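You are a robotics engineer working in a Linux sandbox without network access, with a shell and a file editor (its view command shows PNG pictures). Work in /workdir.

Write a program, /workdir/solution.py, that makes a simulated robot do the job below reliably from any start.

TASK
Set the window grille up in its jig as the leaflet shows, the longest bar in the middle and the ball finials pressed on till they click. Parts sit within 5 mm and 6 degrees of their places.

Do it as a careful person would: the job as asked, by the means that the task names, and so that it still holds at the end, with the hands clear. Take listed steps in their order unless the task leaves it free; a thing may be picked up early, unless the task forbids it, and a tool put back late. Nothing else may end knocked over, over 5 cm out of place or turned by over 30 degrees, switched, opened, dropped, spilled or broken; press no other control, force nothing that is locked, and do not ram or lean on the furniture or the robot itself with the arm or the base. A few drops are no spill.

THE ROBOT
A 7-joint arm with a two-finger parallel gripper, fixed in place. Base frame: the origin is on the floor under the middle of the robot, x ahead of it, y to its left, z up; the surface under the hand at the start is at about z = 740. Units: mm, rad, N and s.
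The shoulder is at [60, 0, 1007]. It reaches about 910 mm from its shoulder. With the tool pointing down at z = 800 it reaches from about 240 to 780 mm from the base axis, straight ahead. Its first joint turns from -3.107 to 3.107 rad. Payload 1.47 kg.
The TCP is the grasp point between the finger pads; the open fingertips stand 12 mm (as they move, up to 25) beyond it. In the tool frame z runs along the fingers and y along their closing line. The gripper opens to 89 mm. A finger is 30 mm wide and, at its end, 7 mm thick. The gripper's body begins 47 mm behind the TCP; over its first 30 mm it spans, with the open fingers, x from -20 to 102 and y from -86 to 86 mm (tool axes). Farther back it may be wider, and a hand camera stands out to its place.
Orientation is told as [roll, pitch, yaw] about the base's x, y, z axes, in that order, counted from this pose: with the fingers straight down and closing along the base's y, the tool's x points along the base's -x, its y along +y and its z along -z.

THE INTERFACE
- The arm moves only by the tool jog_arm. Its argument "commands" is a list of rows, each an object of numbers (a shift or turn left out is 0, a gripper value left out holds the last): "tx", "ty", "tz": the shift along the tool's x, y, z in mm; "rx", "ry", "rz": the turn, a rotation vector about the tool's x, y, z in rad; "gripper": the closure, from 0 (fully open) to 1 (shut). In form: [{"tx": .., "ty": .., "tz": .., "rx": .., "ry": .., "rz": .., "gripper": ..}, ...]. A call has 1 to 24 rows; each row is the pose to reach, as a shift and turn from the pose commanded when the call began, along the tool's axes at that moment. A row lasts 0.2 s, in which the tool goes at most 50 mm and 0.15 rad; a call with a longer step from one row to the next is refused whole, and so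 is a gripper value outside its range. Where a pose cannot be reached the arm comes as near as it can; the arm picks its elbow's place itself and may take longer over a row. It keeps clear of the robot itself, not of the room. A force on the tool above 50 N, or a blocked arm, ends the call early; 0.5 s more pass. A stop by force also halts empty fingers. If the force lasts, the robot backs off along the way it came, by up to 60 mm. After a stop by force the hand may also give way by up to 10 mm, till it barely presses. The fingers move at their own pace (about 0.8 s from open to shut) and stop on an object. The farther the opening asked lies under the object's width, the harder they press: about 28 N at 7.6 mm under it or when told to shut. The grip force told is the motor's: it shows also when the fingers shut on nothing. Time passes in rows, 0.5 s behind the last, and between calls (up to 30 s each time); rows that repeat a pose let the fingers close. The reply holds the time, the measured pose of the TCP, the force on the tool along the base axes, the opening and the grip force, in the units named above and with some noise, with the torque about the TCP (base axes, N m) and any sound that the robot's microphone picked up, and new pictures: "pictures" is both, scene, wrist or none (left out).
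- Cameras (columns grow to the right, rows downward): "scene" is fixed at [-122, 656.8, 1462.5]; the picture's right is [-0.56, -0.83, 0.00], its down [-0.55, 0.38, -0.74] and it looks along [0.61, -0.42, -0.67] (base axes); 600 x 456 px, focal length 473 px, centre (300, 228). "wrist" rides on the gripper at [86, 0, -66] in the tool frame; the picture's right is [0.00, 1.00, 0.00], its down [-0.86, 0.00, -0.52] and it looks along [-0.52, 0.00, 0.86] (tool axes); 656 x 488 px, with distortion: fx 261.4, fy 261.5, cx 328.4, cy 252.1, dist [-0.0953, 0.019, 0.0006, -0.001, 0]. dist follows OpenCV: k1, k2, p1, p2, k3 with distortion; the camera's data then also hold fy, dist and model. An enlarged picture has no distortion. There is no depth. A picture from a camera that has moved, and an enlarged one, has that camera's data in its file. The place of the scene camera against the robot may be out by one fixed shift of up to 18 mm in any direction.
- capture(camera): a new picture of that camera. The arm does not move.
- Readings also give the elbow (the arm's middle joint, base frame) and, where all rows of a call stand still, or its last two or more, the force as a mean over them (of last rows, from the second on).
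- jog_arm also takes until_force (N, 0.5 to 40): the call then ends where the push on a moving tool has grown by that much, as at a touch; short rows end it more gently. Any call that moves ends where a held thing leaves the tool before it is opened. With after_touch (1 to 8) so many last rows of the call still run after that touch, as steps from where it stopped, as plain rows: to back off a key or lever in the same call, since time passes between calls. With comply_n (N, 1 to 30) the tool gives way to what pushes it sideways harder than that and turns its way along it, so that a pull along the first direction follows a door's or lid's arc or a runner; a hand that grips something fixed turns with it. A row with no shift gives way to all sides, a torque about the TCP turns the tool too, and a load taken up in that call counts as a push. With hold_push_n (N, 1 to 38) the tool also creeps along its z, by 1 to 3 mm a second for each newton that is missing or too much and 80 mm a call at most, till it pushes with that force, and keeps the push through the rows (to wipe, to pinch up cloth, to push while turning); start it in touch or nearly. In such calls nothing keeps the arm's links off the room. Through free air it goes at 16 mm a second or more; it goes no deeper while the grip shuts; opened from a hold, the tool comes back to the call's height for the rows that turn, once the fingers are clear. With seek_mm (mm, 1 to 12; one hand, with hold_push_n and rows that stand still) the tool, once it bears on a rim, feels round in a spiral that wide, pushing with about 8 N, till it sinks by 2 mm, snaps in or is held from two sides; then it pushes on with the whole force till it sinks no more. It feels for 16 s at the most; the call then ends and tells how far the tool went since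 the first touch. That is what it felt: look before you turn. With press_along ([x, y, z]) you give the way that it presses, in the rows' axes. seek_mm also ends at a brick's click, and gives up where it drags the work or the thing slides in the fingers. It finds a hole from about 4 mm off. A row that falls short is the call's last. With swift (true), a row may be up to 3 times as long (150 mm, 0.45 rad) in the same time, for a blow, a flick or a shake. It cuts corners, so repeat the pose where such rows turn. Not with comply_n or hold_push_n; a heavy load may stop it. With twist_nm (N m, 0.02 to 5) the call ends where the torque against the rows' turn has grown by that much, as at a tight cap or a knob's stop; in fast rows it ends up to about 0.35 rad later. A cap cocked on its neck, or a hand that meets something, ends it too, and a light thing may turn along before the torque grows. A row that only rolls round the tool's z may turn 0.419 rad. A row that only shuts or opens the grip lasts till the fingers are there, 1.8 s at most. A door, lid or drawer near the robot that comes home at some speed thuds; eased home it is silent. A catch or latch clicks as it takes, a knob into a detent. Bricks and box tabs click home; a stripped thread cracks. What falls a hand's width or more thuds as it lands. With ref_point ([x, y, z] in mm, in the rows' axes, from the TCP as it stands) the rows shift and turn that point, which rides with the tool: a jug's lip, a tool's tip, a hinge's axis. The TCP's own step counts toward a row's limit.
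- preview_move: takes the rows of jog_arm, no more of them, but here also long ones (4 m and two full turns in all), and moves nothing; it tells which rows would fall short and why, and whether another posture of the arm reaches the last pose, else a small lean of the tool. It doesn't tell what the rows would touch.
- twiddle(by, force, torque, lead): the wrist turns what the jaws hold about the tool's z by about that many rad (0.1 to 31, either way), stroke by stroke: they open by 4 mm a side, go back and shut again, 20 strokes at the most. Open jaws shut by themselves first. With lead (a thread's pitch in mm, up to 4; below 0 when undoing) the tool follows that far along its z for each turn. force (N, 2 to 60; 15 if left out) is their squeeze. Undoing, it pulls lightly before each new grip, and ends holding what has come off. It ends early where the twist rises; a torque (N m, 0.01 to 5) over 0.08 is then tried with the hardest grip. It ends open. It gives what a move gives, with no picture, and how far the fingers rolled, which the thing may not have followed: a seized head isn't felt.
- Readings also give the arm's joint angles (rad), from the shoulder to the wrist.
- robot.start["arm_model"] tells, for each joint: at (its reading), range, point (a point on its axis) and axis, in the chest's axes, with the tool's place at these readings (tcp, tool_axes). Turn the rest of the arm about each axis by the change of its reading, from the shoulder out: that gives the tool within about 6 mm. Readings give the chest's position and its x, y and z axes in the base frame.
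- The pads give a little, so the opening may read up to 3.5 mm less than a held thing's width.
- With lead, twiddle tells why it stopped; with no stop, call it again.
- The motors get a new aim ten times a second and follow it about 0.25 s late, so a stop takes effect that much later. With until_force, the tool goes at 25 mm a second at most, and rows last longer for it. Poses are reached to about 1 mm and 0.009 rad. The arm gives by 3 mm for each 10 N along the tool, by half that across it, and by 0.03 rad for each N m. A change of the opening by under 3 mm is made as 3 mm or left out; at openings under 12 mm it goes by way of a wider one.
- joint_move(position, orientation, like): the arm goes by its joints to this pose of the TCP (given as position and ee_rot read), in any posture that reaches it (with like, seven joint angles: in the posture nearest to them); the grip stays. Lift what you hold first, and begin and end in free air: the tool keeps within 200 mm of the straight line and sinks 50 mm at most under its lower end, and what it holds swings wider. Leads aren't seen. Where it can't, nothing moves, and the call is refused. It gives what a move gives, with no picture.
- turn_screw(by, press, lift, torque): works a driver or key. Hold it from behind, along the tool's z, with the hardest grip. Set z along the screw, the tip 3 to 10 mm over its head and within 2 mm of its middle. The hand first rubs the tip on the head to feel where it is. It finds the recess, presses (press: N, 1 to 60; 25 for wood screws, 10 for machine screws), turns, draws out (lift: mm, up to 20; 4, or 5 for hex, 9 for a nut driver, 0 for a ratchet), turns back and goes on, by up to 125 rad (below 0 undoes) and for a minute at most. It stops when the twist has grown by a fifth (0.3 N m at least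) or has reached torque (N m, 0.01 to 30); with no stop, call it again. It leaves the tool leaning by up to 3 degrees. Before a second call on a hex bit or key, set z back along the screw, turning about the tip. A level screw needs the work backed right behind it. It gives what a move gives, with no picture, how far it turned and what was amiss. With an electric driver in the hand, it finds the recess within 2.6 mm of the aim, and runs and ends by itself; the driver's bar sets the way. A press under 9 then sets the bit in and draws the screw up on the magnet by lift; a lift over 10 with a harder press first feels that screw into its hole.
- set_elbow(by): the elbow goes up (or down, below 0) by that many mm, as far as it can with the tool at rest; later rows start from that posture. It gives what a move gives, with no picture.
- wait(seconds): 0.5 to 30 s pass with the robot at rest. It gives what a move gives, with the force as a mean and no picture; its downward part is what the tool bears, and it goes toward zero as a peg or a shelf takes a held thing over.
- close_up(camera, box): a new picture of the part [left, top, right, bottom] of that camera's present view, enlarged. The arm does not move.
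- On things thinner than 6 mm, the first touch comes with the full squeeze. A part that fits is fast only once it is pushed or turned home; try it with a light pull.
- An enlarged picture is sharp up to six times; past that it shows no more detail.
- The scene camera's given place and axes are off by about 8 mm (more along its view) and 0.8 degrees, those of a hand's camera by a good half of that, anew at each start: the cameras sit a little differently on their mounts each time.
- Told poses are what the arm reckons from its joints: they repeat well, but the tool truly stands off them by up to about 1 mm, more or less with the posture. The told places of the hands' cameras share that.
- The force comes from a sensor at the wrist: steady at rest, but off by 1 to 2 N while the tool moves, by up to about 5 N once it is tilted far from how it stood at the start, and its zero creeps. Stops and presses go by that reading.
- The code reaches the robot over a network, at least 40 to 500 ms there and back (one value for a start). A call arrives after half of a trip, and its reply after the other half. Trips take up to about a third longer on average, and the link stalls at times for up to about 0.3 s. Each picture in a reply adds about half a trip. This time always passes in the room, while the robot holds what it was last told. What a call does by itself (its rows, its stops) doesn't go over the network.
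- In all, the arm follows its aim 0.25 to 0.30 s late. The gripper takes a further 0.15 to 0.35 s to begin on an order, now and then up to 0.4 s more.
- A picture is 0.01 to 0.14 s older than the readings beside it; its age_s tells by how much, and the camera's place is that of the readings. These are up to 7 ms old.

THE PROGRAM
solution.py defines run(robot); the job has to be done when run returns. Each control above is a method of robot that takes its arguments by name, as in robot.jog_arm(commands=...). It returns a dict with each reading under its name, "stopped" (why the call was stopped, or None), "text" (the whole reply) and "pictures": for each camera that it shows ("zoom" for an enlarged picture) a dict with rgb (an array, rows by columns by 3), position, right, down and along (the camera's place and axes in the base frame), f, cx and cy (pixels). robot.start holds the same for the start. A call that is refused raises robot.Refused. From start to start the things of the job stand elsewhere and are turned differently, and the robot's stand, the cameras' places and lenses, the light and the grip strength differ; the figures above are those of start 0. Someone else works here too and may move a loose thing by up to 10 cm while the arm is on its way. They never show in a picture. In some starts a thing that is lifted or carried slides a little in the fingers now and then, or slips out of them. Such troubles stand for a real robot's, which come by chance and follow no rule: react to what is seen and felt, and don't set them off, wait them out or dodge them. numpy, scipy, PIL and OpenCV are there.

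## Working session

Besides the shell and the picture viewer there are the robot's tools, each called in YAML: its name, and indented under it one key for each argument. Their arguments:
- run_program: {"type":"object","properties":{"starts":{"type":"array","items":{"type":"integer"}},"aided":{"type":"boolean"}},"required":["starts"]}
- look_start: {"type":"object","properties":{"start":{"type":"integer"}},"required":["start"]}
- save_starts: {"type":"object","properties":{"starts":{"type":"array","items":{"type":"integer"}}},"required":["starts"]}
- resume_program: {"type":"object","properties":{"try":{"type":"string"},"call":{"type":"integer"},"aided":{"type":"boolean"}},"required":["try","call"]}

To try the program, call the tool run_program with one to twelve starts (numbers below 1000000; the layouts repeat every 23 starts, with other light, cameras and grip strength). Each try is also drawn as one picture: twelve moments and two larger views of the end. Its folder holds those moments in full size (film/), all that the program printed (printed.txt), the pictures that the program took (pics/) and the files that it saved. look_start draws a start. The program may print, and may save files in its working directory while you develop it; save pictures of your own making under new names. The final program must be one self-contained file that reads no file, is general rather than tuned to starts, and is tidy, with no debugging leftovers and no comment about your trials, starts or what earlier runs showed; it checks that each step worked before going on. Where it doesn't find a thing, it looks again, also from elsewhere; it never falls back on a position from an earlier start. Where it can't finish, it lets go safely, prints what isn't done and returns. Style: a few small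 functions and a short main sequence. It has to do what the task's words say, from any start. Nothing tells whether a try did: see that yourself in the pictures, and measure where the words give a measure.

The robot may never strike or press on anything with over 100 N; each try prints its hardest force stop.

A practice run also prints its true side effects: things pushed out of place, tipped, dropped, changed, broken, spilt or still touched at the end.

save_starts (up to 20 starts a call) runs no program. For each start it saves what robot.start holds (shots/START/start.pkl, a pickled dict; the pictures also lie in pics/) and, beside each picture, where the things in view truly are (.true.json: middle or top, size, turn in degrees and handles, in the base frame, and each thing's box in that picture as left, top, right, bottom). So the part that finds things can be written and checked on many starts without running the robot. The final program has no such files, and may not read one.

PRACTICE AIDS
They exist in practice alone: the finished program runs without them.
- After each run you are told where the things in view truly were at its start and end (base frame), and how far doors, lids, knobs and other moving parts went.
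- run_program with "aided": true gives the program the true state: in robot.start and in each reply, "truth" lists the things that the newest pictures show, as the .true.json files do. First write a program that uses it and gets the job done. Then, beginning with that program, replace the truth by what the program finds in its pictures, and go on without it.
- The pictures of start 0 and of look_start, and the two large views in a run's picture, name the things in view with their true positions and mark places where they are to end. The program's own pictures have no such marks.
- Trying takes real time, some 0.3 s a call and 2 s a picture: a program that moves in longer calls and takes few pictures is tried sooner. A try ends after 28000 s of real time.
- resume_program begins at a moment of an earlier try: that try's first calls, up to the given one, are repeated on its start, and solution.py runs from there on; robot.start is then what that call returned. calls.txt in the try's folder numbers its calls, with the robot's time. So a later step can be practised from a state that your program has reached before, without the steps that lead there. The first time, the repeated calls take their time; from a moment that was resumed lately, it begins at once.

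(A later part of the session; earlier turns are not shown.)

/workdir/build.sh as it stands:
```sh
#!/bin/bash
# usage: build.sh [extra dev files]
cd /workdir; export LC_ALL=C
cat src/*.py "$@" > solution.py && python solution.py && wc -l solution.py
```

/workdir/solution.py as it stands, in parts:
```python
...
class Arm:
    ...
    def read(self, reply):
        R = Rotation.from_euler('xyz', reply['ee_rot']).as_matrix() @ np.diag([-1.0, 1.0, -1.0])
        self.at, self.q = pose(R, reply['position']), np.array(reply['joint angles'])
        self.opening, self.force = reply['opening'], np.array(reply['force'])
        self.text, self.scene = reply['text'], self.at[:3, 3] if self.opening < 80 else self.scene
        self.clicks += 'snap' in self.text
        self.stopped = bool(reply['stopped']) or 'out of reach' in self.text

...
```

```bash
cd /workdir && cat src/e_spot.py; grep -n "====\|DROP\|TROUBLE" runs/029_start25/dev/log.txt | tail -30; sed -n 935,948p runs/029_start25/calls.txt | cut -c1-160
```

```text
# ---------------------------------------------------------------- spotting things in several pictures

class Hull:
    """How far the views agree that a colour fills the points of a region, from -1 to 1."""

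    def __init__(self, views, weights, colour, wood, low, high, cell):
        self.views, self.region, self.images, self.levels = views, (low, high, cell), [], {}
        for view, weight in zip(views, weights):
            likeness = view.likeness(colour, wood)
            self.images.append(np.dstack([np.minimum(likeness, 1.5 * likeness) * weight, weight]).astype('f4'))

    def level(self, z):
        if z not in self.levels:
            total = sum(view.onto(image, *self.region, z) for view, image in zip(self.views, self.images))
            self.levels[z] = np.maximum(total[..., 0] / np.maximum(total[..., 1], 1), -1)
        return self.levels[z]


@functools.cache
def stencil(kind, rest):
    """Points in a thing and points around it as it rests on the bench, on a few levels."""
    T, gap = kind.rests[rest], 1.6 * kind.cell
    if kind is LEAFLET:
        rises, across = np.arange(0, 200, 18), np.arange(-195, 200, 30)
        front, sides = grid([-10, -18, -26], across, [0]), grid([0], [-240, -225, 225, 240], rises)
        return apply(T, grid([0], across, rises)).round(), np.r_[front, apply(T, sides)].round()
    skin = apply(T, kind.shape.skin)
    low, high = skin.min(0), skin.max(0)
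    bottom = max(low[2], JIG_TOP * (high[2] > 100))
    heights = np.arange(3 * ((high[2] - 1) // 3), bottom, -3 * np.ceil((high[2] - bottom) / 24))
    points = grid(*(np.arange(low[k] - 2 * gap, high[k] + 2 * gap, kind.cell / 3) for k in (0, 1)),
                  np.r_[heights[0] + 9 * np.arange(1, 3), heights])
    points = np.random.default_rng(0).permutation(points)[:60000]
    solid = kind.shape.holds(apply(inverse(T), points))
    away = cKDTree(skin).query(points, distance_upper_bound=2 * gap)[0]
    return points[solid][:160], points[~solid & (away > gap) & (away < 2 * gap)][:160]


def spot(kind, hull, height, allowed):
    """Scores and poses for things of this kind in their rests; allowed tells at which places they can be."""
    low, _, cell = hull.region
    found = []
    for rest, T in enumerate(kind.rests):
        inner, outer = stencil(kind, rest)
        points = np.r_[inner, outer]
        heights, storey = np.unique(points[:, 2], return_inverse=True)
        radii = np.linalg.norm(points[:, :2], axis=1)
        pad, core = int(radii.max() / cell) + 2, radii[:len(inner)].argmin()
        volume = np.pad([hull.level(height + z) for z in heights], ((0, 0), (pad, pad), (pad, pad)))
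        near = np.ones((2 * int(max(radii[core], kind.shape.size / 16) / cell + 1) + 1,) * 2)
        cells = np.argwhere(cv2.dilate(hull.level(height + inner[core, 2]), near) > 0.2)
        cells = cells[allowed(low + cells * cell)]
        starts = (cells + pad) @ [volume.shape[2], 1]
        yaws = np.linspace(0, 360, int(4 * radii.max() / cell), endpoint=False)
        scores = np.zeros((len(yaws), len(cells)), 'f4')
        for yaw, score in zip(yaws, scores):
            x, y, _ = np.round(apply(turn('z', yaw), points) / cell).astype(int).T
            steps = (storey * volume.shape[1] + x) * volume.shape[2] + y
            likely = volume.ravel()[steps[:20, None] + starts].mean(0) > 0.1
            values = volume.ravel()[steps[:, None] + starts[likely]]
            score[likely] = values[:len(inner)].mean(0) - values[len(inner):].clip(0).mean(0)
        found += [(score - 0.03 * rest, shift(*low + at * cell, height) @ turn('z', yaws[k]) @ T)
                  for score, k, at in zip(scores.max(0), scores.argmax(0), cells) if score > 0.1]
    return found


def rummage(kind, hull, height, allowed):
    """Like spot, for a part that may lie at any slant: draws poses at random and improves the best of them."""
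    luck, shape, (low, _, cell) = np.random.default_rng(0), kind.shape, hull.region
    levels = [hull.level(height + z) for z in np.arange(0, shape.size + 50, cell)]
    volume, corner = np.pad(np.dstack(levels), 1, constant_values=-1), np.r_[low, height] - cell
    filled = corner + cell * np.argwhere(volume > 0.5)
    filled = filled[allowed(filled[:, :2])]
    if not len(filled):
        return []
    centre, extent = (shape.low + shape.high) / 2, shape.high - shape.low
    cloud = luck.uniform(shape.low - 4 * cell, shape.high + 4 * cell, (6000, 3))
    solid, away = shape.holds(cloud), shape.tree.query(cloud)[0] / cell
    inner, outer = cloud[solid] - centre, cloud[~solid & (away > 1.6) & (away < 3.2)] - centre
    play = np.r_[6 / np.linalg.norm(extent * (1 - np.eye(3)), axis=1), np.sqrt(extent) / 3]

    def score(poses, count):
        cells = np.round((apply(poses, np.r_[inner[:count], outer[:count]]) - corner) / cell).astype(int)
        values = volume[tuple(cells.clip(0, np.array(volume.shape) - 1).T)]
        return values[:count].mean(0) - values[count:].clip(0).mean(0)

    poses = pose(Rotation.from_quat(luck.normal(size=(40000, 4))).as_matrix(), luck.choice(filled, 40000))
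    poses = poses @ pose(p=-luck.choice(inner, 40000))
    poses = poses[np.argsort(-score(poses, 20))[:250]]
    scores = score(poses, 70)
    for wild in np.geomspace(2.5, 0.3, 300):
        jolts = luck.normal(0, wild * play, (len(poses), 6))
        tries = poses @ pose(matrix(jolts[:, :3]), jolts[:, 3:])
        better = (values := score(tries, 70)) > scores
        poses[better], scores[better] = tries[better], values[better]
    return list(zip(scores, poses @ shift(*-centre)))


def clash(a, b):
    """Whether two things would take up the same room."""
    if np.linalg.norm(a.place - b.place) > a.shape.size + b.shape.size:
        return False
    points = apply(inverse(b.T), a.points[:200])
    margin = 2 * a.kind.cell
    return np.mean(b.shape.tree.query(points, distance_upper_bound=margin)[0] < margin) > 0.3


class Bench:
    """What is known of the workplace: the bench itself, and the things that are fixed, loose or mounted."""

    def __init__(self, views, height):
        sheet = ((250, -400), (700, 600), 6, height)
        tints = np.concatenate([v.onto(v.tint, *sheet)[v.onto(v.uncovered(), *sheet) > 0.99] for v in views])
        self.wood = np.median(tints[np.abs(tints - np.median(tints, 0))[:, 0] < 0.12], 0)
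        self.mount, self.height = np.eye(4), height
        self.fixtures, self.loose, self.mounted, self.mistakes = [], [], [], []
        self.find_top(views)

    @property
    def things(self):
        return self.fixtures + self.loose + self.mounted

    def terrain(self, more=(), without=()):
        return Terrain([thing for thing in self.things + list(more) if thing not in without], self.height)

    def hazards(self, *more):
        """The terrain with all that may be there though it is not known to be."""
        unsure = any(self.missing(kind) for kind in BARS)
        racks = [Thing(GRILLE, thing.T) for thing in self.fixtures if thing.kind is BAR_RACK and unsure]
        return self.terrain([*more, *racks, *self.mistakes[-4:]])

    def around(self, thing):
        return [other for other in self.things if other is not thing]

    def gauge(self, views):
        """Finds out how the camera sits on the hand and where exactly the bench's top is."""
        self.mount, self.height = calibrate(views, self.wood, self.height)
        for view in views:
            view.T = view.told @ self.mount
        self.find_top(views)

    def find_top(self, views):
        """Maps how far each place lies inside the bench's edge."""
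        weights = [view.uncovered() * self.sharpness(view) for view in views]
        hull = Hull(views, weights, 'wood', self.wood, MAP_LOW, MAP_HIGH, 5.0)
        wood = cv2.medianBlur((hull.level(self.height) > 0.15).astype('u1'), 7)
        wood = cv2.morphologyEx(wood, cv2.MORPH_OPEN, cv2.getStructuringElement(cv2.MORPH_ELLIPSE, (11, 11)))
        outlines = cv2.findContours(wood, cv2.RETR_EXTERNAL, cv2.CHAIN_APPROX_SIMPLE)[0]
        if not outlines:
            raise Trouble('no bench is to be seen')
        corners = cv2.boxPoints(cv2.minAreaRect(max(outlines, key=cv2.contourArea))).round().astype('i4')
        self.top = 5 * cv2.distanceTransform(cv2.fillConvexPoly(0 * wood, corners, 1), cv2.DIST_L2, 5)

    def sharpness(self, view):
        return np.minimum(500 ** 2 / ((view.floor_points(self.height) - view.eye) ** 2).sum(2), 1).astype('f4')

    def cells(self, places):
        cells = np.clip(np.round((places[..., :2] - MAP_LOW) / 5), 0, np.array(self.top.shape) - 1).astype(int)
        return cells[..., 0], cells[..., 1]

    def inset(self, places):
        return self.top[self.cells(places)]

    def dismiss(self, thing):
        """Strikes off a thing that turned out not to be there."""
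        (self.loose if thing.kind.grips else self.fixtures).remove(thing)
        self.mistakes.append(thing)

    def free_rests(self, kind, shoulder):
        """Ways for a part to lie on the clearest patches of the bench that are not behind the jig, best first."""
        free, rests = (self.top > 0).astype('u1'), []
        for thing in self.things:
            for far in (1, 1.15, 1.3, 1.45) if thing.kind is JIG else [1]:
                free[self.cells(shoulder + (thing.points - shoulder) * far)] = 0
        room = (5 * cv2.distanceTransform(free, cv2.DIST_L2, 5)).clip(0, 90)
        places = np.insert(MAP_LOW + 20 * np.argwhere(free[::4, ::4]), 2, self.height, 1)
        for T, yaw in itertools.product([T for T in kind.rests if Thing(kind, T).foot[2] < 1], range(0, 360, 30)):
            part = Thing(kind, turn('z', yaw) @ shift(*-Thing(kind, T).middle[:2]) @ T)
            clear = room[self.cells(places[:, None] + part.points[:60])].min(1)
            merit = clear - ((np.linalg.norm((places - shoulder)[:, :2], axis=1) - 480) / 22) ** 2 - 1e3 * (clear < 15)
            for _ in range(3):
                best = merit.argmax()
                rests.append((merit[best], Thing(kind, shift(*places[best]) @ part.T)))
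                merit[np.linalg.norm(places - places[best], axis=1) < 100] = -np.inf
        return [rest for merit, rest in sorted(rests, key=lambda entry: -entry[0]) if merit > -100]

    def hindrance(self, thing, way, terrain):
        """How near a thing comes to the others and to the bench's edge as it is shifted this way."""
        depths = terrain.depths(thing.points + 3 * UP + np.linspace(way / 4, way, 4)[:, None])
        return (depths > 0).mean((0, 1)) @ [5, 1, 1, 1, 1] + (self.inset(thing.middle + way) < 60)

    def missing(self, kind):
        return STOCK[kind] - sum(thing.kind is kind for thing in self.things)

    def find(self, views, scene=None):
        """Looks in the views for all that is missing; round the scene of a mishap parts may lie at any slant."""
        cells = np.argwhere(self.top)
        low, high = MAP_LOW + 5 * cells.min(0), MAP_LOW + 5 * cells.max(0)
        for colour, kinds in itertools.groupby(filter(self.missing, STOCK), lambda kind: kind.colour):
            known, kinds = [thing for thing in self.things if thing.kind.colour != 'pale'], list(kinds)
            weights = (view.uncovered(known) * self.sharpness(view)
                       * (colour == 'paper' or self.inset(view.floor_points(self.height)) > 5) for view in views)
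            hull = Hull(views, weights, colour, self.wood, low, high, min(kind.cell for kind in kinds))
            for kind in kinds:
                (self.loose if kind.grips else self.fixtures).extend(self.best(kind, hull, scene))
            del hull
            self.leave_out_leaflet()

    def leave_out_leaflet(self):
        """Strikes the patch under and behind the leaflet off the map of the bench."""
        patch = grid(np.arange(-10, 400, 3), np.arange(-240, 240, 3), [0])
        for leaflet in (thing for thing in self.fixtures if thing.kind is LEAFLET):
            self.top[self.cells(leaflet.place + apply(turn('z', heading(leaflet.T[:3, 2])), patch))] = 0

    def possible(self, places):
        return (self.inset(places) > 8) & (np.hypot(*places.T) < 1100)

    def best(self, kind, hull, scene):
        """The likeliest things of one kind, as many as are missing, told by their colour and then by their edges."""
        taken = [thing for thing in self.things if (thing.kind.colour == 'pale') == (kind.colour == 'pale')]
        mistakes, count, rated = [thing for thing in self.mistakes if thing.kind is kind], self.missing(kind), []
        found = spot(kind, hull, self.height, self.possible)
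        if scene is not None and kind.grips:
            slanted = rummage(kind, hull, self.height, lambda places: self.possible(places) & (
                np.linalg.norm(places - scene[:2], axis=1) < 150 + kind.shape.size))
            found += [(score - (0.1 if len(mistakes) % 2 else 0.35), T) for score, T in slanted]
        for score, T in sorted(found, key=lambda entry: -entry[0]):
            thing = Thing(kind, T)
            if len(rated) == count + 2 + len(mistakes) or (score < 0.25 and kind.grips):
                break
            if not any(clash(thing, other) for other in taken):
                taken.append(Thing(kind, T))
                yaw = min(25, np.degrees(2.6 * kind.cell / kind.shape.size))
                views = sorted(hull.views, key=lambda view: view.remoteness(thing))[:5]
                match = fit(thing, views, self.things, (0.7 * kind.cell, 0.7 * kind.cell, 1.5), (0.5, 0.5, yaw))
                rated.append((score + match - 0.25 * sum(clash(thing, other) for other in mistakes), thing))
        return [thing for _, thing in sorted(rated, key=lambda entry: -entry[0])[:count]]
122: 381    711  162  install ==== rail [ 0.  0. 48.]
142: 414    765  175  install ==== short bar [-116.     0.7  194.8]
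150: 432    796  177    DROP short bar way [186.9 -99.8 232.9]
152: 435    799  177    TROUBLE in put dropped for a test
218: 687   1207  234  install ==== short bar [115.1  -0.5 194.3]
237: 723   1260  238  install ==== medium bar [-57.8  -0.9 219. ]
245: 741   1286  240    DROP medium bar way [ 295.1 -103.8  257.9]
247: 744   1290  240    TROUBLE in put dropped for a test
290: 942   1617  295    TROUBLE in blocker the medium bar cannot be taken hold of
331:1077   1863  343    TROUBLE in blocker the medium bar cannot be taken hold of
408:1331   2365  457    TROUBLE in blocker the medium bar cannot be taken hold of
449:1469   2616  506    TROUBLE in blocker the medium bar cannot be taken hold of
490:1608   2871  556    TROUBLE in blocker the medium bar cannot be taken hold of
567:1864   3377  669    TROUBLE in blocker the medium bar cannot be taken hold of
608:2001   3629  718    TROUBLE in blocker the medium bar cannot be taken hold of
649:2140   3884  768    TROUBLE in blocker the medium bar cannot be taken hold of
726:2395   4389  883    TROUBLE in blocker the medium bar cannot be taken hold of
935 1607.2 s joint_move
936 1609.0 s joint_move
937 1611.0 s joint_move
938 1612.8 s joint_move
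939 1614.6 s joint_move
940 1616.0 s jog_arm
941 1617.1 s wait
942 1617.2 s close_up
943 1624.7 s wait
944 1625.8 s wait
945 1626.8 s wait
946 1628.7 s joint_move
947 1630.1 s joint_move
948 1631.2 s wait
```

```bash
cd /workdir && echo "029_start25 723" > resume.txt && echo "dict(survey=14, recover=10)" > dev.cfg && ./build.sh hooks.py && python -c "import ast;ast.parse(open('solution.py').read())" && cp -r src src_030
```

```text
1942 solution.py
```

resume_program:
  try: "029_start25"
  call: 942

```text
start 25: the program ran to its end; ended at 3426 s after 1261 calls; force stops 0; side effects: none; picture: runs/030_start25/film.png
truly, at the start (base frame, mm): punched rail middle [443.0, -383.0, 766.0], turned -88.0 degrees; punched rail middle [497.0, -380.0, 766.0], turned -91.0 degrees; punched rail middle [552.0, -381.0, 766.0], turned -92.0 degrees; short square bar middle [555.0, 179.0, 844.0], turned -90.0 degrees; medium square bar middle [555.0, 323.0, 857.0], turned -90.0 degrees; long square bar middle [555.0, 371.0, 869.0], turned -90.0 degrees; medium square bar middle [555.0, 275.0, 857.0], turned -90.0 degrees; short square bar middle [555.0, 227.0, 844.0], turned -90.0 degrees; knuckled sleeve middle [396.0, 207.0, 770.0], turned -97.0 degrees; knuckled sleeve middle [419.0, 312.0, 770.0], turned -104.0 degrees; knuckled sleeve middle [258.0, 197.0, 770.0], turned 114.0 degrees; scroll ring middle [516.0, 105.0, 763.0], turned -114.0 degrees; scroll ring middle [552.0, 438.0, 763.0], turned 150.0 degrees; scroll ring middle [427.0, 279.0, 763.0], turned 98.0 degrees; scroll ring middle [251.0, -202.0, 763.0], turned -170.0 degrees; ball finial middle [291.0, -143.0, 750.0], turned -92.0 degrees
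truly, at the end (base frame, mm): punched rail middle [443.0, -383.0, 766.0], turned -88.0 degrees; punched rail middle [497.0, -380.0, 766.0], turned -91.0 degrees; punched rail middle [460.0, -50.0, 788.0], turned -90.0 degrees; short square bar middle [460.0, -166.0, 844.0], turned 90.0 degrees; medium square bar middle [460.0, -108.0, 857.0], turned -180.0 degrees; long square bar middle [555.0, 371.0, 869.0], turned -90.0 degrees; medium square bar middle [600.0, 324.0, 745.0], turned -73.0 degrees; short square bar middle [460.0, 66.0, 844.0], turned 180.0 degrees; knuckled sleeve middle [396.0, 207.0, 770.0], turned -97.0 degrees; knuckled sleeve middle [419.0, 312.0, 770.0], turned -104.0 degrees; knuckled sleeve middle [258.0, 197.0, 770.0], turned 114.0 degrees; scroll ring middle [516.0, 105.0, 763.0], turned -114.0 degrees; scroll ring middle [552.0, 438.0, 763.0], turned 150.0 degrees; scroll ring middle [427.0, 279.0, 763.0], turned 98.0 degrees; scroll ring middle [251.0, -202.0, 763.0], turned -170.0 degrees; ball finial middle [291.0, -143.0, 750.0], turned -92.0 degrees
Trying again: the medium bar is not where it was.
Trying again: no medium bar is to be found.
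Trying again: no medium bar is to be found.
```

```bash
cd /workdir && ls runs | tail -3 && cut -c1-220 runs/030_start25/dev/log.txt | head -120
```

```text
029_start26
029_start29
030_start25
 723      0    1  start 25 /workdir/runs/030_start25
 723      0    1  install ==== medium bar [-57.8  -0.9 219. ]
 723      0    2   plans -> 59 best 0.0 held [  0.    0.  -13.6]
 723      0    2   take medium bar [325.4 -96.5 204.6] yaw -0 tilt 0
 732   1630    2    fit#1 medium bar m=0.16 d=[-2.4  2.  -0.1] r=[-0.3 -0.9 -0. ] 
 732   1630    2    TROUBLE in take the medium bar is not where it was
 732   1630    2   recover 
 735   1634    2   review 250
 735   1634    2    examine ring [155.6 -56.2  20.7]
 747   1651    6     credit 0.54 up 0.00
 747   1651    6     fit#2 ring m=0.53 d=[-0.  0.  0.] r=[-0. -0. -0.] 
 747   1651    6    examine -> True
 747   1651    6    examine ring [329.   32.3  22.1]
 762   1678   10     credit 0.55 up 0.01
 762   1678   10     fit#3 ring m=0.54 d=[ 0. -0. -0.] r=[-0.  0.  0.] 
 762   1678   10    examine -> True
 762   1678   10    examine ring [488.1 -92.9  20.9]
 778   1708   14     credit 0.55 up 0.01
 778   1708   14     fit#4 ring m=0.51 d=[ 0. -0.  0.] r=[-0.  0. -0.] 
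 778   1708   14    examine -> True
 778   1708   14    examine long bar [421.3 -97.  243.2]
 792   1733   16     credit 0.70 up 1.00
 792   1733   16     fit#5 long bar m=0.67 d=[-0.  0.  0.] r=[ 0. -0. -0.] 
 792   1733   16     fit#6 tenon m=0.60 d=[-0. -0.  0.] r=[ 0.  0. -0.] 
 792   1733   16    examine -> True
 792   1733   16    examine medium bar [325.4 -96.5 218.3]
 804   1753   17     credit 0.17 up 1.00
 804   1753   17     fit#7 medium bar m=0.18 d=[ 0. -0.  0.] r=[ 0. -0. -0.] 
 804   1753   17    examine -> False
 804   1753   17    examine medium bar [373.2 -96.7 217.8]
 819   1775   19     credit 0.67 up 1.00
 819   1775   19     fit#8 medium bar m=0.59 d=[-0. -0. -0.] r=[ 0. -0. -0.] 
 819   1775   19     fit#9 tenon m=0.39 d=[ 0.  -0.1  0.2] r=[ 0.  0. -0.] 
 819   1775   19    examine -> True
 819   1775   19    examine sleeve [257.1  63.3  28.7]
 832   1797   23     credit 0.48 up 1.00
 832   1797   23     fit#10 sleeve m=0.47 d=[ 0. -0. -0.] r=[-0.  0. -0.] 
 832   1797   23    examine -> True
 832   1797   23    examine sleeve [362.4  40.2  28.5]
 847   1823   27     credit 0.48 up 1.00
 847   1823   27     fit#11 sleeve m=0.47 d=[ 0. -0. -0.] r=[-0. -0.  0.] 
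 847   1823   27    examine -> True
 847   1823   27   survey 
 905   1894   33    best -> medium bar [600. 323. 747.]
 905   1894   33   examine medium bar [ 270.6 -136.7    5.7]
 919   1925   38    credit 0.37 up -0.00
 919   1925   38    fit#12 medium bar m=0.36 d=[ 0. -0. -0.] r=[ 0. -0.  0.] 
 919   1925   38   examine -> False
 919   1925   38   survey 
 979   1999   44    best -> medium bar [600. 324. 747.]
 979   1999   44   examine medium bar [ 477.1 -144.2    4. ]
 992   2028   48    credit 0.38 up 0.01
 992   2028   48    fit#13 medium bar m=0.53 d=[ 0.   0.1 -0.1] r=[0. 0. 0.] 
 992   2028   48   examine -> False
 992   2028   48   survey 
1052   2103   55    best -> medium bar [590. 325. 768.]
1052   2103   55   examine medium bar [ 277.  -114.9   50.6]
1065   2132   59    credit 0.25 up 0.24
1065   2132   59    fit#14 medium bar m=0.25 d=[-0.  0.  0.] r=[-0. -0. -0.] 
1065   2132   59   examine -> False
1065   2132   59   survey 
1122   2203   65    best -> medium bar [ 453. -343.  749.]
1122   2203   65   examine medium bar [-189.8    6.6    6.7]
1133   2224   69    weigh moved [-22.1   0.4  17.2] 2
1133   2224   69    credit 0.30 up 0.00
1133   2224   69    fit#15 medium bar m=0.30 d=[-0.  -0.5 -0.3] r=[-0.  0.  0.] 
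1133   2224   69   examine -> False
1133   2224   69   plans -> 25 best 0.2 held [  4.5   0.  -13.2]
1133   2224   69   take medium bar [371.  -96.2 204. ] yaw -0 tilt 10
1140   2239   69    fit#16 medium bar m=0.79 d=[0.3 0.1 0. ] r=[ 0.  -0.   0.1] 
1148   2250   70    hold#17 m=71/71/73/73/69/58/57 d=[-0.4  1.2 -0.4] r=[ 0.1 -0.1  0. ] op=10.0 
1148   2250   70   take -> op 10.0 held [  4.5   0.5 -12.9]
1148   2250   70   put 
1151   2260   70    trail 33 rows 8.6s off 0.5 op 10.0
1152   2261   70    loaded swing 0.34 op 10.0
1155   2263   71    hold#18 m=67/67/48/48/49/51/54 d=[ 0.3 -0.2  0.5] r=[0.1 0.1 0. ] op=10.0 
1158   2266   71    hold#19 m=69/68/44/67/60/54/55 d=[0. 0. 0.] r=[-0.  0. -0.] op=10.0 
1158   2266   71    fit#20 rail m=0.53 d=[-0.2  0.2 -0.2] r=[-0.  -0.  -0.1] 
1160   2269   71    lower [-57.3   2.  205.8] yaw -90 tilt 10
1161   2273   71    lower -> True [-57.4   2.2 205.1] F [0.3 0.2 2.4]
1164   2276   71   sits 
1169   2283   72    fit#21 medium bar m=0.63 d=[ 1.   0.6 -0. ] r=[0.1 0.3 0.1] 
1169   2283   72    fit#22 medium bar m=0.58 d=[0.5 0.7 0. ] r=[0.  0.  0.2] 
1169   2283   72   sits -> True
1169   2283   72  install ==== medium bar [ 58.4  -0.7 218.8]
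1169   2283   72   survey 
1225   2347   77    best -> medium bar [ 449. -363.  747.]
1225   2347   77   examine medium bar [-209.8   14.4    6.4]
1237   2369   81    weigh moved [-8.4 13.2 12.7] 9
1237   2369   81    credit 0.31 up -0.13
1237   2369   81    fit#23 medium bar m=0.30 d=[ 0.  0. -0.] r=[-0. -0. -0.] 
1237   2369   81   examine -> False
1237   2369   81   survey 
1296   2442   87    best -> medium bar [ 451. -353.  748.]
1296   2442   87   examine medium bar [-199.7   13.2    6.5]
1308   2465   91    weigh moved [-4.  16.9 20.7] 1
1308   2465   91    credit 0.34 up 0.01
1308   2465   91    fit#24 medium bar m=0.36 d=[-0. -0. -0.] r=[0. 0. 0.] 
1308   2465   91   examine -> False
1308   2465   91   survey 
1367   2537   97    best -> medium bar [ 504. -362.  756.]
1367   2537   97   examine medium bar [-208.8  -43.8   14.5]
1379   2561  102    weigh moved [  4.8 -18.    8. ] 2
1379   2561  102    credit 0.24 up 0.01
1379   2561  102    fit#25 medium bar m=0.41 d=[ 0.1 -0.4 -0.3] r=[ 0. -0.  0.] 
1379   2561  102   examine -> False
1379   2561  102   survey 
1435   2629  107    best -> medium bar [ 446. -354.  749.]
1435   2629  107   examine medium bar [-201.2   23.3    7.6]
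1446   2650  111    weigh moved [ 6.5  5.3 20.1] 4
1446   2650  111    credit 0.38 up 0.00
1446   2650  111    fit#26 medium bar m=0.38 d=[-0.1 -0.1  0.2] r=[-0.  0. -0.] 
1446   2650  111   examine -> False
1446   2650  111   recover 
1449   2657  111   review 250
1449   2657  111    examine finial [-89.6 174.3  10.4]
1462   2677  115     credit 0.51 up 0.13
1462   2677  115     fit#27 finial m=0.49 d=[-0. -0. -0.] r=[0. 0. 0.] 
1462   2677  115    examine -> True
1462   2677  115    examine finial [-186.   182.1   10.7]
```

```bash
cd /workdir && grep -n "medium bar m=\|credit\|examine medium\|tenon" runs/029_start25/dev/log.txt | sed -n 20,60p | cut -c1-150; ./build.sh && awk 'length>120' solution.py | wc -l; python -m pyflakes solution.py 2>&1 | head; python -c "
import time; t=time.time(); import solution; print('import ok', round(time.time()-t,1))"; grep -n "open(\|pickle\|/workdir" solution.py; df -h . | tail -1; pgrep -af python | head
```

```text
75: 253    482  124   credit 0.71 up 1.00
76: 253    482  124   fit#17 medium bar m=0.70 d=[-0.  0. -0.] r=[-0. -0. -0.] 
77: 253    482  124   fit#18 tenon m=0.56 d=[0. 0. 0.] r=[ 0. -0. -0.] 
80: 267    505  126   credit 0.64 up 1.00
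82: 267    505  126   fit#20 tenon m=0.54 d=[-0. -0. -0.] r=[ 0. -0.  0.] 
85: 280    527  129   credit 0.63 up 1.00
87: 280    527  129   fit#22 tenon m=0.52 d=[0. 0. 0.] r=[ 0. -0.  0.] 
90: 293    549  134   credit 0.46 up 1.00
94: 305    572  139   credit 0.48 up 1.00
98: 318    597  145   credit 0.47 up 1.00
102: 331    622  147   credit 0.42 up 1.00
106: 343    643  149   credit 0.53 up 1.00
110: 355    664  151   credit 0.50 up 1.00
114: 367    686  153   credit 0.61 up 1.00
118: 381    711  155   credit 0.35 up 1.00
156: 453    827  184     credit 0.48 up 0.00
160: 470    860  189     credit 0.57 up 0.01
164: 482    884  192     credit 0.70 up 1.00
166: 482    884  192     fit#43 tenon m=0.55 d=[ 0.1 -0.   0. ] r=[-0.  0. -0.] 
168: 482    884  192    examine medium bar [325.2 -96.7 218.3]
169: 497    907  195     credit 0.67 up 1.00
170: 497    907  195     fit#44 medium bar m=0.65 d=[-0. -0.  0.] r=[ 0. -0. -0.] 
171: 497    907  195     fit#45 tenon m=0.52 d=[-0.  0.  0.] r=[0. 0. 0.] 
173: 497    907  195    examine medium bar [373.3 -96.6 218.3]
174: 512    931  197     credit 0.70 up 1.00
175: 512    931  197     fit#46 medium bar m=0.64 d=[ 0.  0. -0.] r=[-0. -0. -0.] 
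176: 512    931  197     fit#47 tenon m=0.45 d=[-0.  -0.1  0.1] r=[ 0.  0. -0.] 
179: 521    944  199     credit 0.62 up 1.00
181: 521    944  199     fit#49 tenon m=0.43 d=[ 0.   0.1 -0. ] r=[-0.  0.  0.] 
184: 535    967  204     credit 0.46 up 1.00
188: 550    994  209     credit 0.49 up 1.00
194: 620   1091  223     credit 0.60 up 0.00
196: 634   1118  224     fit#53 tenon m=0.41 d=[-0.1 -0.1  0.2] r=[ 0.  0. -0.] 
197: 650   1144  225     fit#54 tenon m=0.19 d=[ 0.1 -0.1  0.2] r=[ 0. -0.  0.] 
240: 730   1271  239    fit#69 medium bar m=0.80 d=[ 0.1  0.2 -0.1] r=[-0.3 -0.1  0. ] 
251: 761   1315  245     credit 0.64 up 0.00
255: 779   1348  250     credit 0.56 up 0.01
259: 787   1362  255     credit 0.54 up -0.00
263: 798   1384  258     credit 0.69 up 1.00
265: 798   1384  258     fit#75 tenon m=0.57 d=[ 0. -0.  0.] r=[-0.  0. -0.] 
267: 798   1384  258    examine medium bar [373.2 -96.7 217.8]
1772 solution.py
0
python3.13: No module named pyflakes
import ok 1.0
/dev/vda        252G  5.0G   77G   7% /
```

run_program:
  starts: [19,20,21,22]

```text
start 19: the program ran to its end; ended at 2275 s after 1467 calls; force stops 0; side effects: none; picture: runs/031_start19/film.png
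truly, at the start (base frame, mm): punched rail middle [700.0, 93.0, 766.0], turned -45.0 degrees; punched rail middle [732.0, 124.0, 766.0], turned -45.0 degrees; punched rail middle [773.0, 167.0, 766.0], turned -46.0 degrees; short square bar middle [372.0, 554.0, 844.0], turned -45.0 degrees; medium square bar middle [270.0, 656.0, 857.0], turned -45.0 degrees; long square bar middle [236.0, 690.0, 869.0], turned -45.0 degrees; medium square bar middle [304.0, 622.0, 857.0], turned -45.0 degrees; short square bar middle [338.0, 588.0, 844.0], turned -45.0 degrees; knuckled sleeve middle [121.0, 644.0, 770.0], turned 115.0 degrees; knuckled sleeve middle [216.0, 503.0, 770.0], turned -152.0 degrees; knuckled sleeve middle [615.0, 321.0, 770.0], turned 114.0 degrees; scroll ring middle [274.0, 776.0, 763.0], turned 79.0 degrees; scroll ring middle [426.0, 235.0, 763.0], turned 126.0 degrees; scroll ring middle [240.0, 271.0, 763.0], turned -179.0 degrees; scroll ring middle [398.0, 620.0, 763.0], turned 62.0 degrees; ball finial middle [452.0, 158.0, 750.0], turned -38.0 degrees
truly, at the end (base frame, mm): punched rail middle [467.0, 325.0, 856.0], turned -45.0 degrees; punched rail middle [467.0, 326.0, 910.0], turned -45.0 degrees; punched rail middle [467.0, 325.0, 788.0], turned -45.0 degrees; short square bar middle [549.0, 243.0, 844.0], turned -133.0 degrees; medium square bar middle [426.0, 366.0, 857.0], turned 45.0 degrees; long square bar middle [467.0, 325.0, 870.0], turned -45.0 degrees; medium square bar middle [508.0, 284.0, 857.0], turned -135.0 degrees; short square bar middle [385.0, 408.0, 844.0], turned -135.0 degrees; knuckled sleeve middle [467.0, 326.0, 822.0], turned 173.0 degrees; knuckled sleeve middle [549.0, 243.0, 822.0], turned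 104.0 degrees; knuckled sleeve middle [385.0, 408.0, 822.0], turned 115.0 degrees; scroll ring middle [404.0, 388.0, 883.0], turned -45.0 degrees; scroll ring middle [447.0, 347.0, 883.0], turned -44.0 degrees; scroll ring middle [487.0, 305.0, 883.0], turned 135.0 degrees; scroll ring middle [527.0, 264.0, 883.0], turned -45.0 degrees; ball finial middle [426.0, 366.0, 966.0], turned 137.0 degrees
Trying again: the ring has slipped out.
Trying again: a move was cut short.

start 20: the program ran to its end; ended at 1953 s after 1064 calls; force stops 0; side effects: none; picture: runs/031_start20/film.png
truly, at the start (base frame, mm): punched rail middle [693.0, 85.0, 766.0], turned -45.0 degrees; punched rail middle [733.0, 131.0, 766.0], turned -47.0 degrees; punched rail middle [775.0, 173.0, 766.0], turned -43.0 degrees; short square bar middle [372.0, 554.0, 844.0], turned -45.0 degrees; medium square bar middle [270.0, 656.0, 857.0], turned -45.0 degrees; long square bar middle [236.0, 690.0, 869.0], turned -45.0 degrees; medium square bar middle [304.0, 622.0, 857.0], turned -45.0 degrees; short square bar middle [338.0, 588.0, 844.0], turned -45.0 degrees; knuckled sleeve middle [227.0, 586.0, 770.0], turned -105.0 degrees; knuckled sleeve middle [495.0, 654.0, 770.0], turned 31.0 degrees; knuckled sleeve middle [439.0, 474.0, 770.0], turned -116.0 degrees; scroll ring middle [184.0, 543.0, 763.0], turned -133.0 degrees; scroll ring middle [227.0, 299.0, 763.0], turned -170.0 degrees; scroll ring middle [240.0, 247.0, 763.0], turned 56.0 degrees; scroll ring middle [205.0, 528.0, 763.0], turned 109.0 degrees; ball finial middle [308.0, 363.0, 750.0], turned 15.0 degrees
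truly, at the end (base frame, mm): punched rail middle [460.0, 331.0, 791.0], turned 135.0 degrees; punched rail middle [733.0, 131.0, 766.0], turned -47.0 degrees; punched rail middle [775.0, 173.0, 766.0], turned -43.0 degrees; short square bar middle [372.0, 554.0, 844.0], turned -45.0 degrees; medium square bar middle [270.0, 656.0, 857.0], turned -45.0 degrees; long square bar middle [236.0, 690.0, 869.0], turned -45.0 degrees; medium square bar middle [304.0, 622.0, 857.0], turned -45.0 degrees; short square bar middle [338.0, 588.0, 844.0], turned -45.0 degrees; knuckled sleeve middle [227.0, 586.0, 770.0], turned -105.0 degrees; knuckled sleeve middle [495.0, 654.0, 770.0], turned 31.0 degrees; knuckled sleeve middle [439.0, 474.0, 770.0], turned -116.0 degrees; scroll ring middle [184.0, 543.0, 763.0], turned -133.0 degrees; scroll ring middle [227.0, 299.0, 763.0], turned -170.0 degrees; scroll ring middle [240.0, 247.0, 763.0], turned 56.0 degrees; scroll ring middle [205.0, 528.0, 763.0], turned 109.0 degrees; ball finial middle [308.0, 363.0, 750.0], turned 15.0 degrees
Stopped, as a rail could not be set in its place. Not mounted: 5 x finial, 3 x rail, 4 x ring, 1 x long bar, 2 x medium bar, 2 x short bar, 3 x sleeve.

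start 21: the program ran to its end; ended at 2328 s after 1464 calls; force stops 0; side effects: none; picture: runs/031_start21/film.png
truly, at the start (base frame, mm): punched rail middle [500.0, -480.0, 766.0], turned -90.0 degrees; punched rail middle [564.0, -481.0, 766.0], turned -86.0 degrees; punched rail middle [610.0, -480.0, 766.0], turned -90.0 degrees; short square bar middle [605.0, 79.0, 844.0], turned -90.0 degrees; medium square bar middle [605.0, 223.0, 857.0], turned -90.0 degrees; long square bar middle [605.0, 271.0, 869.0], turned -90.0 degrees; medium square bar middle [605.0, 175.0, 857.0], turned -90.0 degrees; short square bar middle [605.0, 127.0, 844.0], turned -90.0 degrees; knuckled sleeve middle [488.0, 349.0, 770.0], turned -65.0 degrees; knuckled sleeve middle [601.0, -33.0, 770.0], turned 91.0 degrees; knuckled sleeve middle [379.0, -176.0, 770.0], turned -100.0 degrees; scroll ring middle [419.0, 341.0, 763.0], turned -124.0 degrees; scroll ring middle [309.0, -79.0, 763.0], turned -63.0 degrees; scroll ring middle [545.0, 325.0, 763.0], turned -38.0 degrees; scroll ring middle [343.0, 51.0, 763.0], turned -179.0 degrees; ball finial middle [591.0, -137.0, 750.0], turned -22.0 degrees
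truly, at the end (base frame, mm): punched rail middle [510.0, -150.0, 788.0], turned -90.0 degrees; punched rail middle [510.0, -150.0, 856.0], turned -90.0 degrees; punched rail middle [510.0, -150.0, 910.0], turned -90.0 degrees; short square bar middle [510.0, -266.0, 844.0], turned -180.0 degrees; medium square bar middle [510.0, -92.0, 857.0], turned 180.0 degrees; long square bar middle [510.0, -150.0, 869.0], turned -90.0 degrees; medium square bar middle [510.0, -208.0, 857.0], turned 180.0 degrees; short square bar middle [510.0, -34.0, 844.0], turned 0.0 degrees; knuckled sleeve middle [511.0, -34.0, 822.0], turned -38.0 degrees; knuckled sleeve middle [510.0, -267.0, 822.0], turned 31.0 degrees; knuckled sleeve middle [511.0, -150.0, 822.0], turned -130.0 degrees; scroll ring middle [509.0, -236.0, 883.0], turned 90.0 degrees; scroll ring middle [510.0, -64.0, 883.0], turned 90.0 degrees; scroll ring middle [511.0, -122.0, 883.0], turned 90.0 degrees; scroll ring middle [509.0, -178.0, 883.0], turned 90.0 degrees; ball finial middle [510.0, -92.0, 966.0], turned 0.0 degrees
Trying again: the sleeve has slipped out.
Trying again: the ring does not go in as it is held.

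start 22: the program ran to its end; ended at 2334 s after 1496 calls; force stops 0; side effects: none; picture: runs/031_start22/film.png
truly, at the start (base frame, mm): punched rail middle [696.0, 93.0, 766.0], turned -44.0 degrees; punched rail middle [728.0, 124.0, 766.0], turned -44.0 degrees; punched rail middle [775.0, 163.0, 766.0], turned -44.0 degrees; short square bar middle [372.0, 554.0, 844.0], turned -45.0 degrees; medium square bar middle [270.0, 656.0, 857.0], turned -45.0 degrees; long square bar middle [236.0, 690.0, 869.0], turned -45.0 degrees; medium square bar middle [304.0, 622.0, 857.0], turned -45.0 degrees; short square bar middle [338.0, 588.0, 844.0], turned -45.0 degrees; knuckled sleeve middle [154.0, 352.0, 770.0], turned 127.0 degrees; knuckled sleeve middle [161.0, 646.0, 770.0], turned 99.0 degrees; knuckled sleeve middle [255.0, 256.0, 770.0], turned 55.0 degrees; scroll ring middle [381.0, 616.0, 763.0], turned 27.0 degrees; scroll ring middle [337.0, 484.0, 748.0], turned -132.0 degrees; scroll ring middle [483.0, 193.0, 763.0], turned 22.0 degrees; scroll ring middle [520.0, 354.0, 763.0], turned 162.0 degrees; ball finial middle [340.0, 361.0, 750.0], turned -65.0 degrees
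truly, at the end (base frame, mm): punched rail middle [467.0, 325.0, 856.0], turned 135.0 degrees; punched rail middle [467.0, 326.0, 910.0], turned -45.0 degrees; punched rail middle [467.0, 325.0, 788.0], turned -45.0 degrees; short square bar middle [549.0, 243.0, 844.0], turned -135.0 degrees; medium square bar middle [425.0, 367.0, 857.0], turned 45.0 degrees; long square bar middle [467.0, 326.0, 869.0], turned -45.0 degrees; medium square bar middle [508.0, 284.0, 857.0], turned -135.0 degrees; short square bar middle [385.0, 408.0, 845.0], turned -135.0 degrees; knuckled sleeve middle [550.0, 243.0, 822.0], turned 39.0 degrees; knuckled sleeve middle [385.0, 408.0, 822.0], turned -147.0 degrees; knuckled sleeve middle [467.0, 326.0, 822.0], turned 153.0 degrees; scroll ring middle [488.0, 304.0, 883.0], turned 135.0 degrees; scroll ring middle [405.0, 387.0, 883.0], turned -44.0 degrees; scroll ring middle [446.0, 348.0, 883.0], turned 135.0 degrees; scroll ring middle [528.0, 265.0, 883.0], turned 135.0 degrees; ball finial middle [467.0, 326.0, 991.0], turned -120.0 degrees
Trying again: the hand was stopped on its way.
```

```bash
cd /workdir; cat runs/031_start20/printed.txt | head -30; for s in 19 20 21 22; do echo $s $(grep -c snap runs/031_start$s/calls.txt) $(ls runs/031_start$s/pics | wc -l); done; ls runs/031_start20; ls runs/031_start20/pics | sed -n 1,400p | grep png | tr '\n' ' ' | cut -c1-2500
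```

```text
Stopped, as a rail could not be set in its place. Not mounted: 5 x finial, 3 x rail, 4 x ring, 1 x long bar, 2 x medium bar, 2 x short bar, 3 x sleeve.
19 0 436
20 0 346
21 0 426
22 0 462
calls.txt
film
film.png
pics
printed.txt
solution.py
000_scene.png 000_wrist.png 007_wrist.png 011_wrist.png 014_wrist.png 018_wrist.png 022_wrist.png 026_wrist.png 032_wrist.png 035_wrist.png 042_wrist.png 045_wrist.png 051_wrist.png 055_wrist.png 061_wrist.png 067_zoom.png 076_zoom.png 084_zoom.png 091_zoom.png 099_zoom.png 1002_zoom.png 1009_zoom.png 1016_zoom.png 1024_zoom.png 1031_zoom.png 1034_zoom.png 1044_zoom.png 1051_zoom.png 1057_zoom.png 1064_zoom.png 106_zoom.png 1070_zoom.png 1077_zoom.png 1085_zoom.png 1092_zoom.png 1095_zoom.png 1105_zoom.png 1112_zoom.png 1119_zoom.png 1125_zoom.png 1131_zoom.png 113_zoom.png 120_zoom.png 127_zoom.png 134_zoom.png 141_zoom.png 148_zoom.png 155_zoom.png 162_zoom.png 169_zoom.png 176_zoom.png 183_zoom.png 191_zoom.png 197_zoom.png 204_zoom.png 211_zoom.png 217_zoom.png 224_zoom.png 230_zoom.png 237_zoom.png 241_zoom.png 246_zoom.png 254_zoom.png 260_zoom.png 267_zoom.png 273_zoom.png 280_zoom.png 286_zoom.png 294_zoom.png 298_zoom.png 304_zoom.png 310_zoom.png 314_zoom.png 319_zoom.png 328_zoom.png 334_zoom.png 341_zoom.png 347_zoom.png 353_zoom.png 360_zoom.png 366_zoom.png 372_zoom.png 380_zoom.png 387_zoom.png 393_zoom.png 398_zoom.png 406_zoom.png 412_zoom.png 415_zoom.png 426_zoom.png 433_zoom.png 439_zoom.png 446_zoom.png 452_zoom.png 459_zoom.png 468_zoom.png 475_zoom.png 478_zoom.png 489_zoom.png 497_zoom.png 503_zoom.png 509_zoom.png 515_zoom.png 523_zoom.png 531_zoom.png 538_zoom.png 541_zoom.png 552_zoom.png 559_zoom.png 565_zoom.png 571_zoom.png 578_zoom.png 585_zoom.png 593_zoom.png 600_zoom.png 603_zoom.png 614_zoom.png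 621_zoom.png 627_zoom.png 633_zoom.png 640_zoom.png 647_zoom.png 655_zoom.png 662_zoom.png 665_zoom.png 676_zoom.png 683_zoom.png 689_zoom.png 695_zoom.png 701_zoom.png 709_zoom.png 717_zoom.png 724_zoom.png 727_zoom.png 737_zoom.png 745_zoom.png 751_zoom.png 757_zoom.png 763_zoom.png 770_zoom.png 778_zoom.png 786_zoom.png 789_zoom.png 799_zoom.png 806_zoom.png 812_zoom.png 818_zoom.png 825_zoom.png 832_zoom.png 840_zoom.png 847_zoom.png 850_zoom.png 860_zoom.png 868_zoom.png 874_zoom.png 880_zoom.png 886_zoom.png 893_zoom.png 901_zoom.png 909_zoom.png 912_zoom.png 922_zoom.png 929_zoom.png 935_zoom.png 941_zoom.png 947_zoom.png 955_zoom.png 963_zoom.png 970_zoom.png 973_zoom.png 983_zoom.png 990_zoom.png 996_zoom.png 
```

View /workdir/runs/031_start20/film.png

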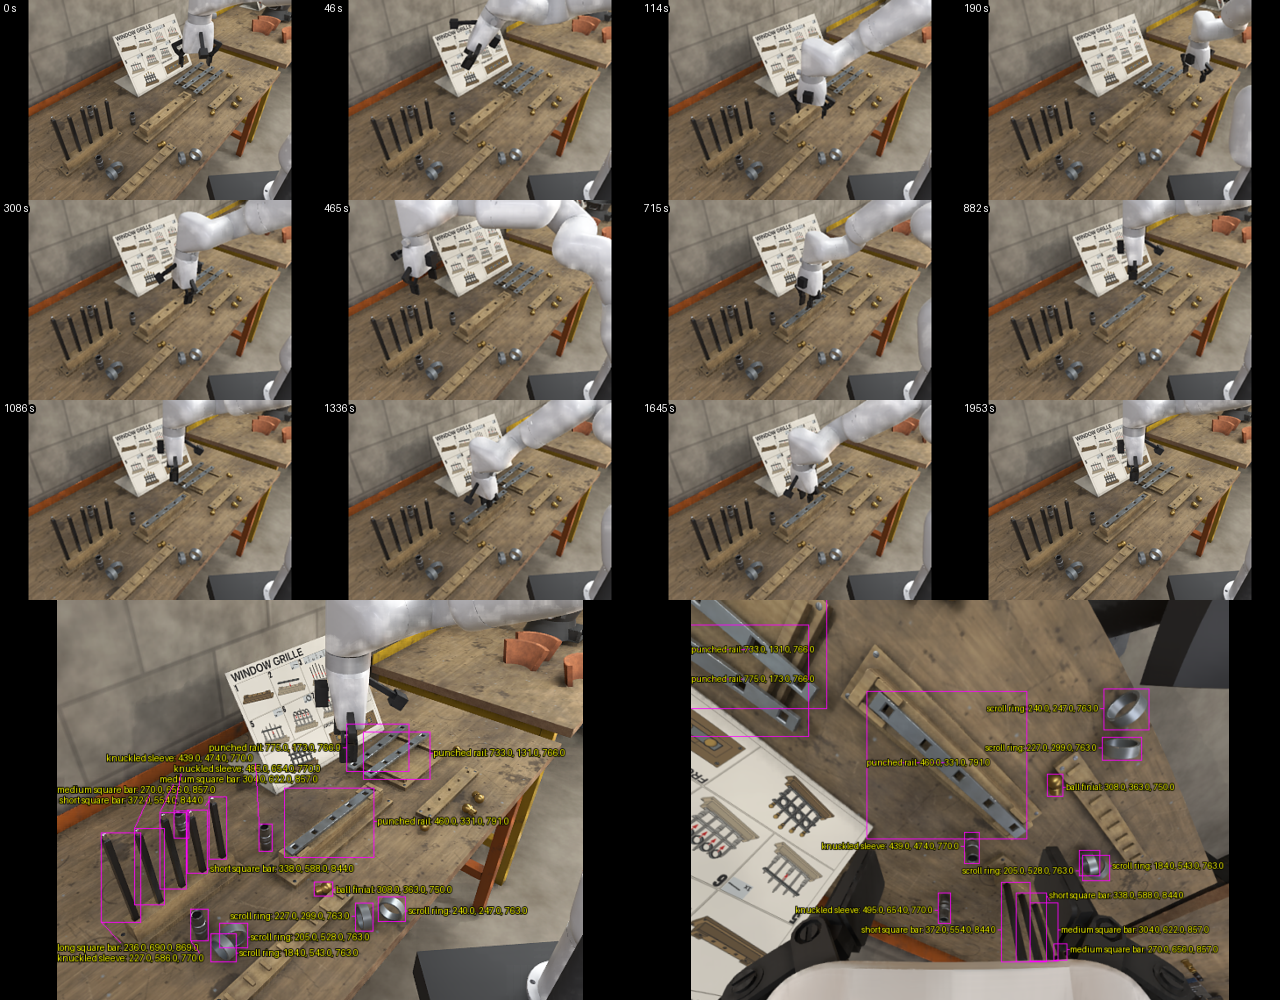

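```bash
cd /workdir && cat lib.py; cat runs/031_start20/pics/067_zoom.json; echo; cat runs/031_start20/pics/007_wrist.json; sed -n 60,70p runs/031_start20/calls.txt; ls shots | head -30
```

```text
import pickle,time,sys,glob
for f in ('a_geom','b_shapes','bb_parts','c_arm','d_vision','e_spot','f_plan','g_work','h_main'):
    try: src=open(f'/workdir/src/{f}.py').read()
    except FileNotFoundError: continue
    exec(compile(src,f,'exec'))
np.set_printoptions(suppress=True,precision=2,linewidth=170)
def draw(view,things,others=(),S=1,crop=None):
    im=cv2.resize(np.clip(view.rgb,0,255).astype('u1'),None,fx=S,fy=S,interpolation=cv2.INTER_CUBIC)
    allp=[]
    for t in things:
        P,_=outline(t,view,[o for o in others if o is not t])
        if not len(P): continue
        for p in (view.project(P)+.5)*S-.5: cv2.circle(im,(int(round(p[0]*16)),int(round(p[1]*16))),12,(0,255,0),-1,cv2.LINE_AA,4); allp.append(p)
    if crop and allp:
        c=(np.min(allp,0)+np.max(allp,0))/2; im=cv2.getRectSubPix(im,crop,(float(int(c[0]))+.5,float(int(c[1]))+.5))
    return im
def tile(ims,cols,out):
    h=max(i.shape[0] for i in ims); w=max(i.shape[1] for i in ims)
    ims=[np.pad(i,((0,h-i.shape[0]),(0,w-i.shape[1]),(0,0))) for i in ims]; ims+=[ims[0]*0]*(-len(ims)%cols)
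    cv2.imwrite(out,np.vstack([np.hstack(ims[i:i+cols]) for i in range(0,len(ims),cols)])[...,::-1])
def oldlog(run,mount):
    st,log=pickle.load(open(f'runs/{run}/log.pkl','rb')); V={}; L=st
    for i,(tag,r) in enumerate(log):
        if 'position' in r: L=r
        T=pose(Rotation.from_euler('xyz',L['ee_rot']).as_matrix()@np.diag([-1.,1,-1]),L['position'])
        for c,k in r['pictures'].items():
            if k['rgb'].shape[1]==656: V[i]=View(k,T,L['opening'],mount); V[i].truth=r.get('truth')
    return st,V
KINDS={k.name:k for k in [*STOCK,TENON]}
def restore(st,b):
    class R: pass
    r=R(); r.start=st; f=Fitter(r); B=f.bench=Bench.__new__(Bench); B.mistakes=[]
    B.wood,B.mount,B.height,B.top=b['wood'],b['mount'],b['height'],b['top'].astype('f4')
    for n in ('fixtures','loose','mounted'):
        setattr(B,n,[Thing(KINDS[k],T) for k,T,_ in b[n]])
    return f
def loadview(run,i):
    p,tool,op,mount=pickle.load(open(f'runs/{run}/dev/v{i:04d}.pkl','rb')); return View(dict(p,rgb=cv2.imdecode(p['rgb'],1)),tool,op,mount)
def loadfit(run,n):
    d=pickle.load(open(f'runs/{run}/dev/f{n:04d}.pkl','rb')); d['V']=[loadview(run,i) for i in d['views']]
    d['O']=[Thing(KINDS[k],T) for k,T in d['others']]; d['thing']=Thing(KINDS[d['kind']],d['T0']); return d
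def terr(d,t):
    tr=[np.subtract(t.middle,u['centre']) for u in d['truth'] or [] if t.kind.name.replace(' bar','') in u['name']]
    return min(tr,key=np.linalg.norm) if tr else None
def dry(run,n):
    """Fitter with a robot that only pretends to move"""
    st=pickle.load(open(f'runs/{run}/dev/start.pkl','rb')); b=pickle.load(open(f'runs/{run}/dev/s{n:04d}.pkl','rb')); f=restore(st,b); a=f.arm
    for nm in ('fixtures','loose','mounted'):
        for t,(_,_,e) in zip(getattr(f.bench,nm),b[nm]): t.examined=e
    def setq(q): a.q=q; a.at=a.aim=a.kin.forward(q[None])[0][0]
    def jog(T,*x,**k):
        q=a.q
        for s in np.linspace(0,1,6)[1:]:
            w=inverse(a.at)@T; q,ok=a.kin.follow((a.at@pose(matrix(rotvec(w[:3,:3])*s),w[:3,3]*s))[None],q[None]); q=q[0]
        setq(q)
        if not ok[0]: print('jog short')
        return True
    a.jog=jog; a.swing=setq; a.set_fingers=lambda w:setattr(a,'opening',w); a.pause=lambda *x:None; a.view=lambda *x:None; setq(b['q']); a.setq=setq
    return f
def surveys(run):
    ids=sorted(int(f[-8:-4]) for f in glob.glob(f'runs/{run}/dev/v*.pkl'))
    full=[i for i in ids if 'dist' in pickle.load(open(f'runs/{run}/dev/v{i:04d}.pkl','rb'))[0]]
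    return np.split(full,np.where(np.diff(full)>1)[0]+1)
def hull_of(b,V,colour,cell=3.0,known=None):
    cells=np.argwhere(b.top); low,high=MAP_LOW+5*cells.min(0),MAP_LOW+5*cells.max(0)
    known=[t for t in b.things if t.kind.colour!='pale'] if known is None else known
    return Hull(V,[v.uncovered(known)*b.sharpness(v)*(b.inset(v.floor_points(b.height))>5) for v in V],colour,b.wood,low,high,cell)
def distinct(kind,found,n=4):
    out=[]
    for s,T in sorted(found,key=lambda e:-e[0]):
        t=Thing(kind,T)
        if not any(clash(t,o) for _,o in out): out.append((s,t))
        if len(out)==n: break
    return out
{"position": [239.3, 363.8, 925.8], "right": [0.0017, 1.0, 0.0024], "down": [0.8545, -0.0026, 0.5194], "along": [0.5194, 0.0011, -0.8545], "f": 1111.2, "cx": 327.1, "cy": 419.1, "age_s": 0.114}
{"position": [413.3, -297.5, 1320.6], "right": [-0.6415, -0.767, -0.0016], "down": [-0.7669, 0.6414, 0.0173], "along": [-0.0122, 0.0123, -0.9998], "f": 261.4, "cx": 328.4, "cy": 252.1, "fy": 261.5, "dist": [-0.0953, 0.019, 0.0006, -0.001, 0], "model": "radial", "age_s": 0.126}60 107.1 s wait
61 107.4 s close_up
62 114.1 s joint_move
63 116.3 s joint_move
64 118.5 s joint_move
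65 120.7 s joint_move
66 122.0 s wait
67 122.2 s close_up
68 124.8 s joint_move
69 127.0 s joint_move
70 129.1 s joint_move
0
1
10
11
2
3
4
5
6
7
8
9
```

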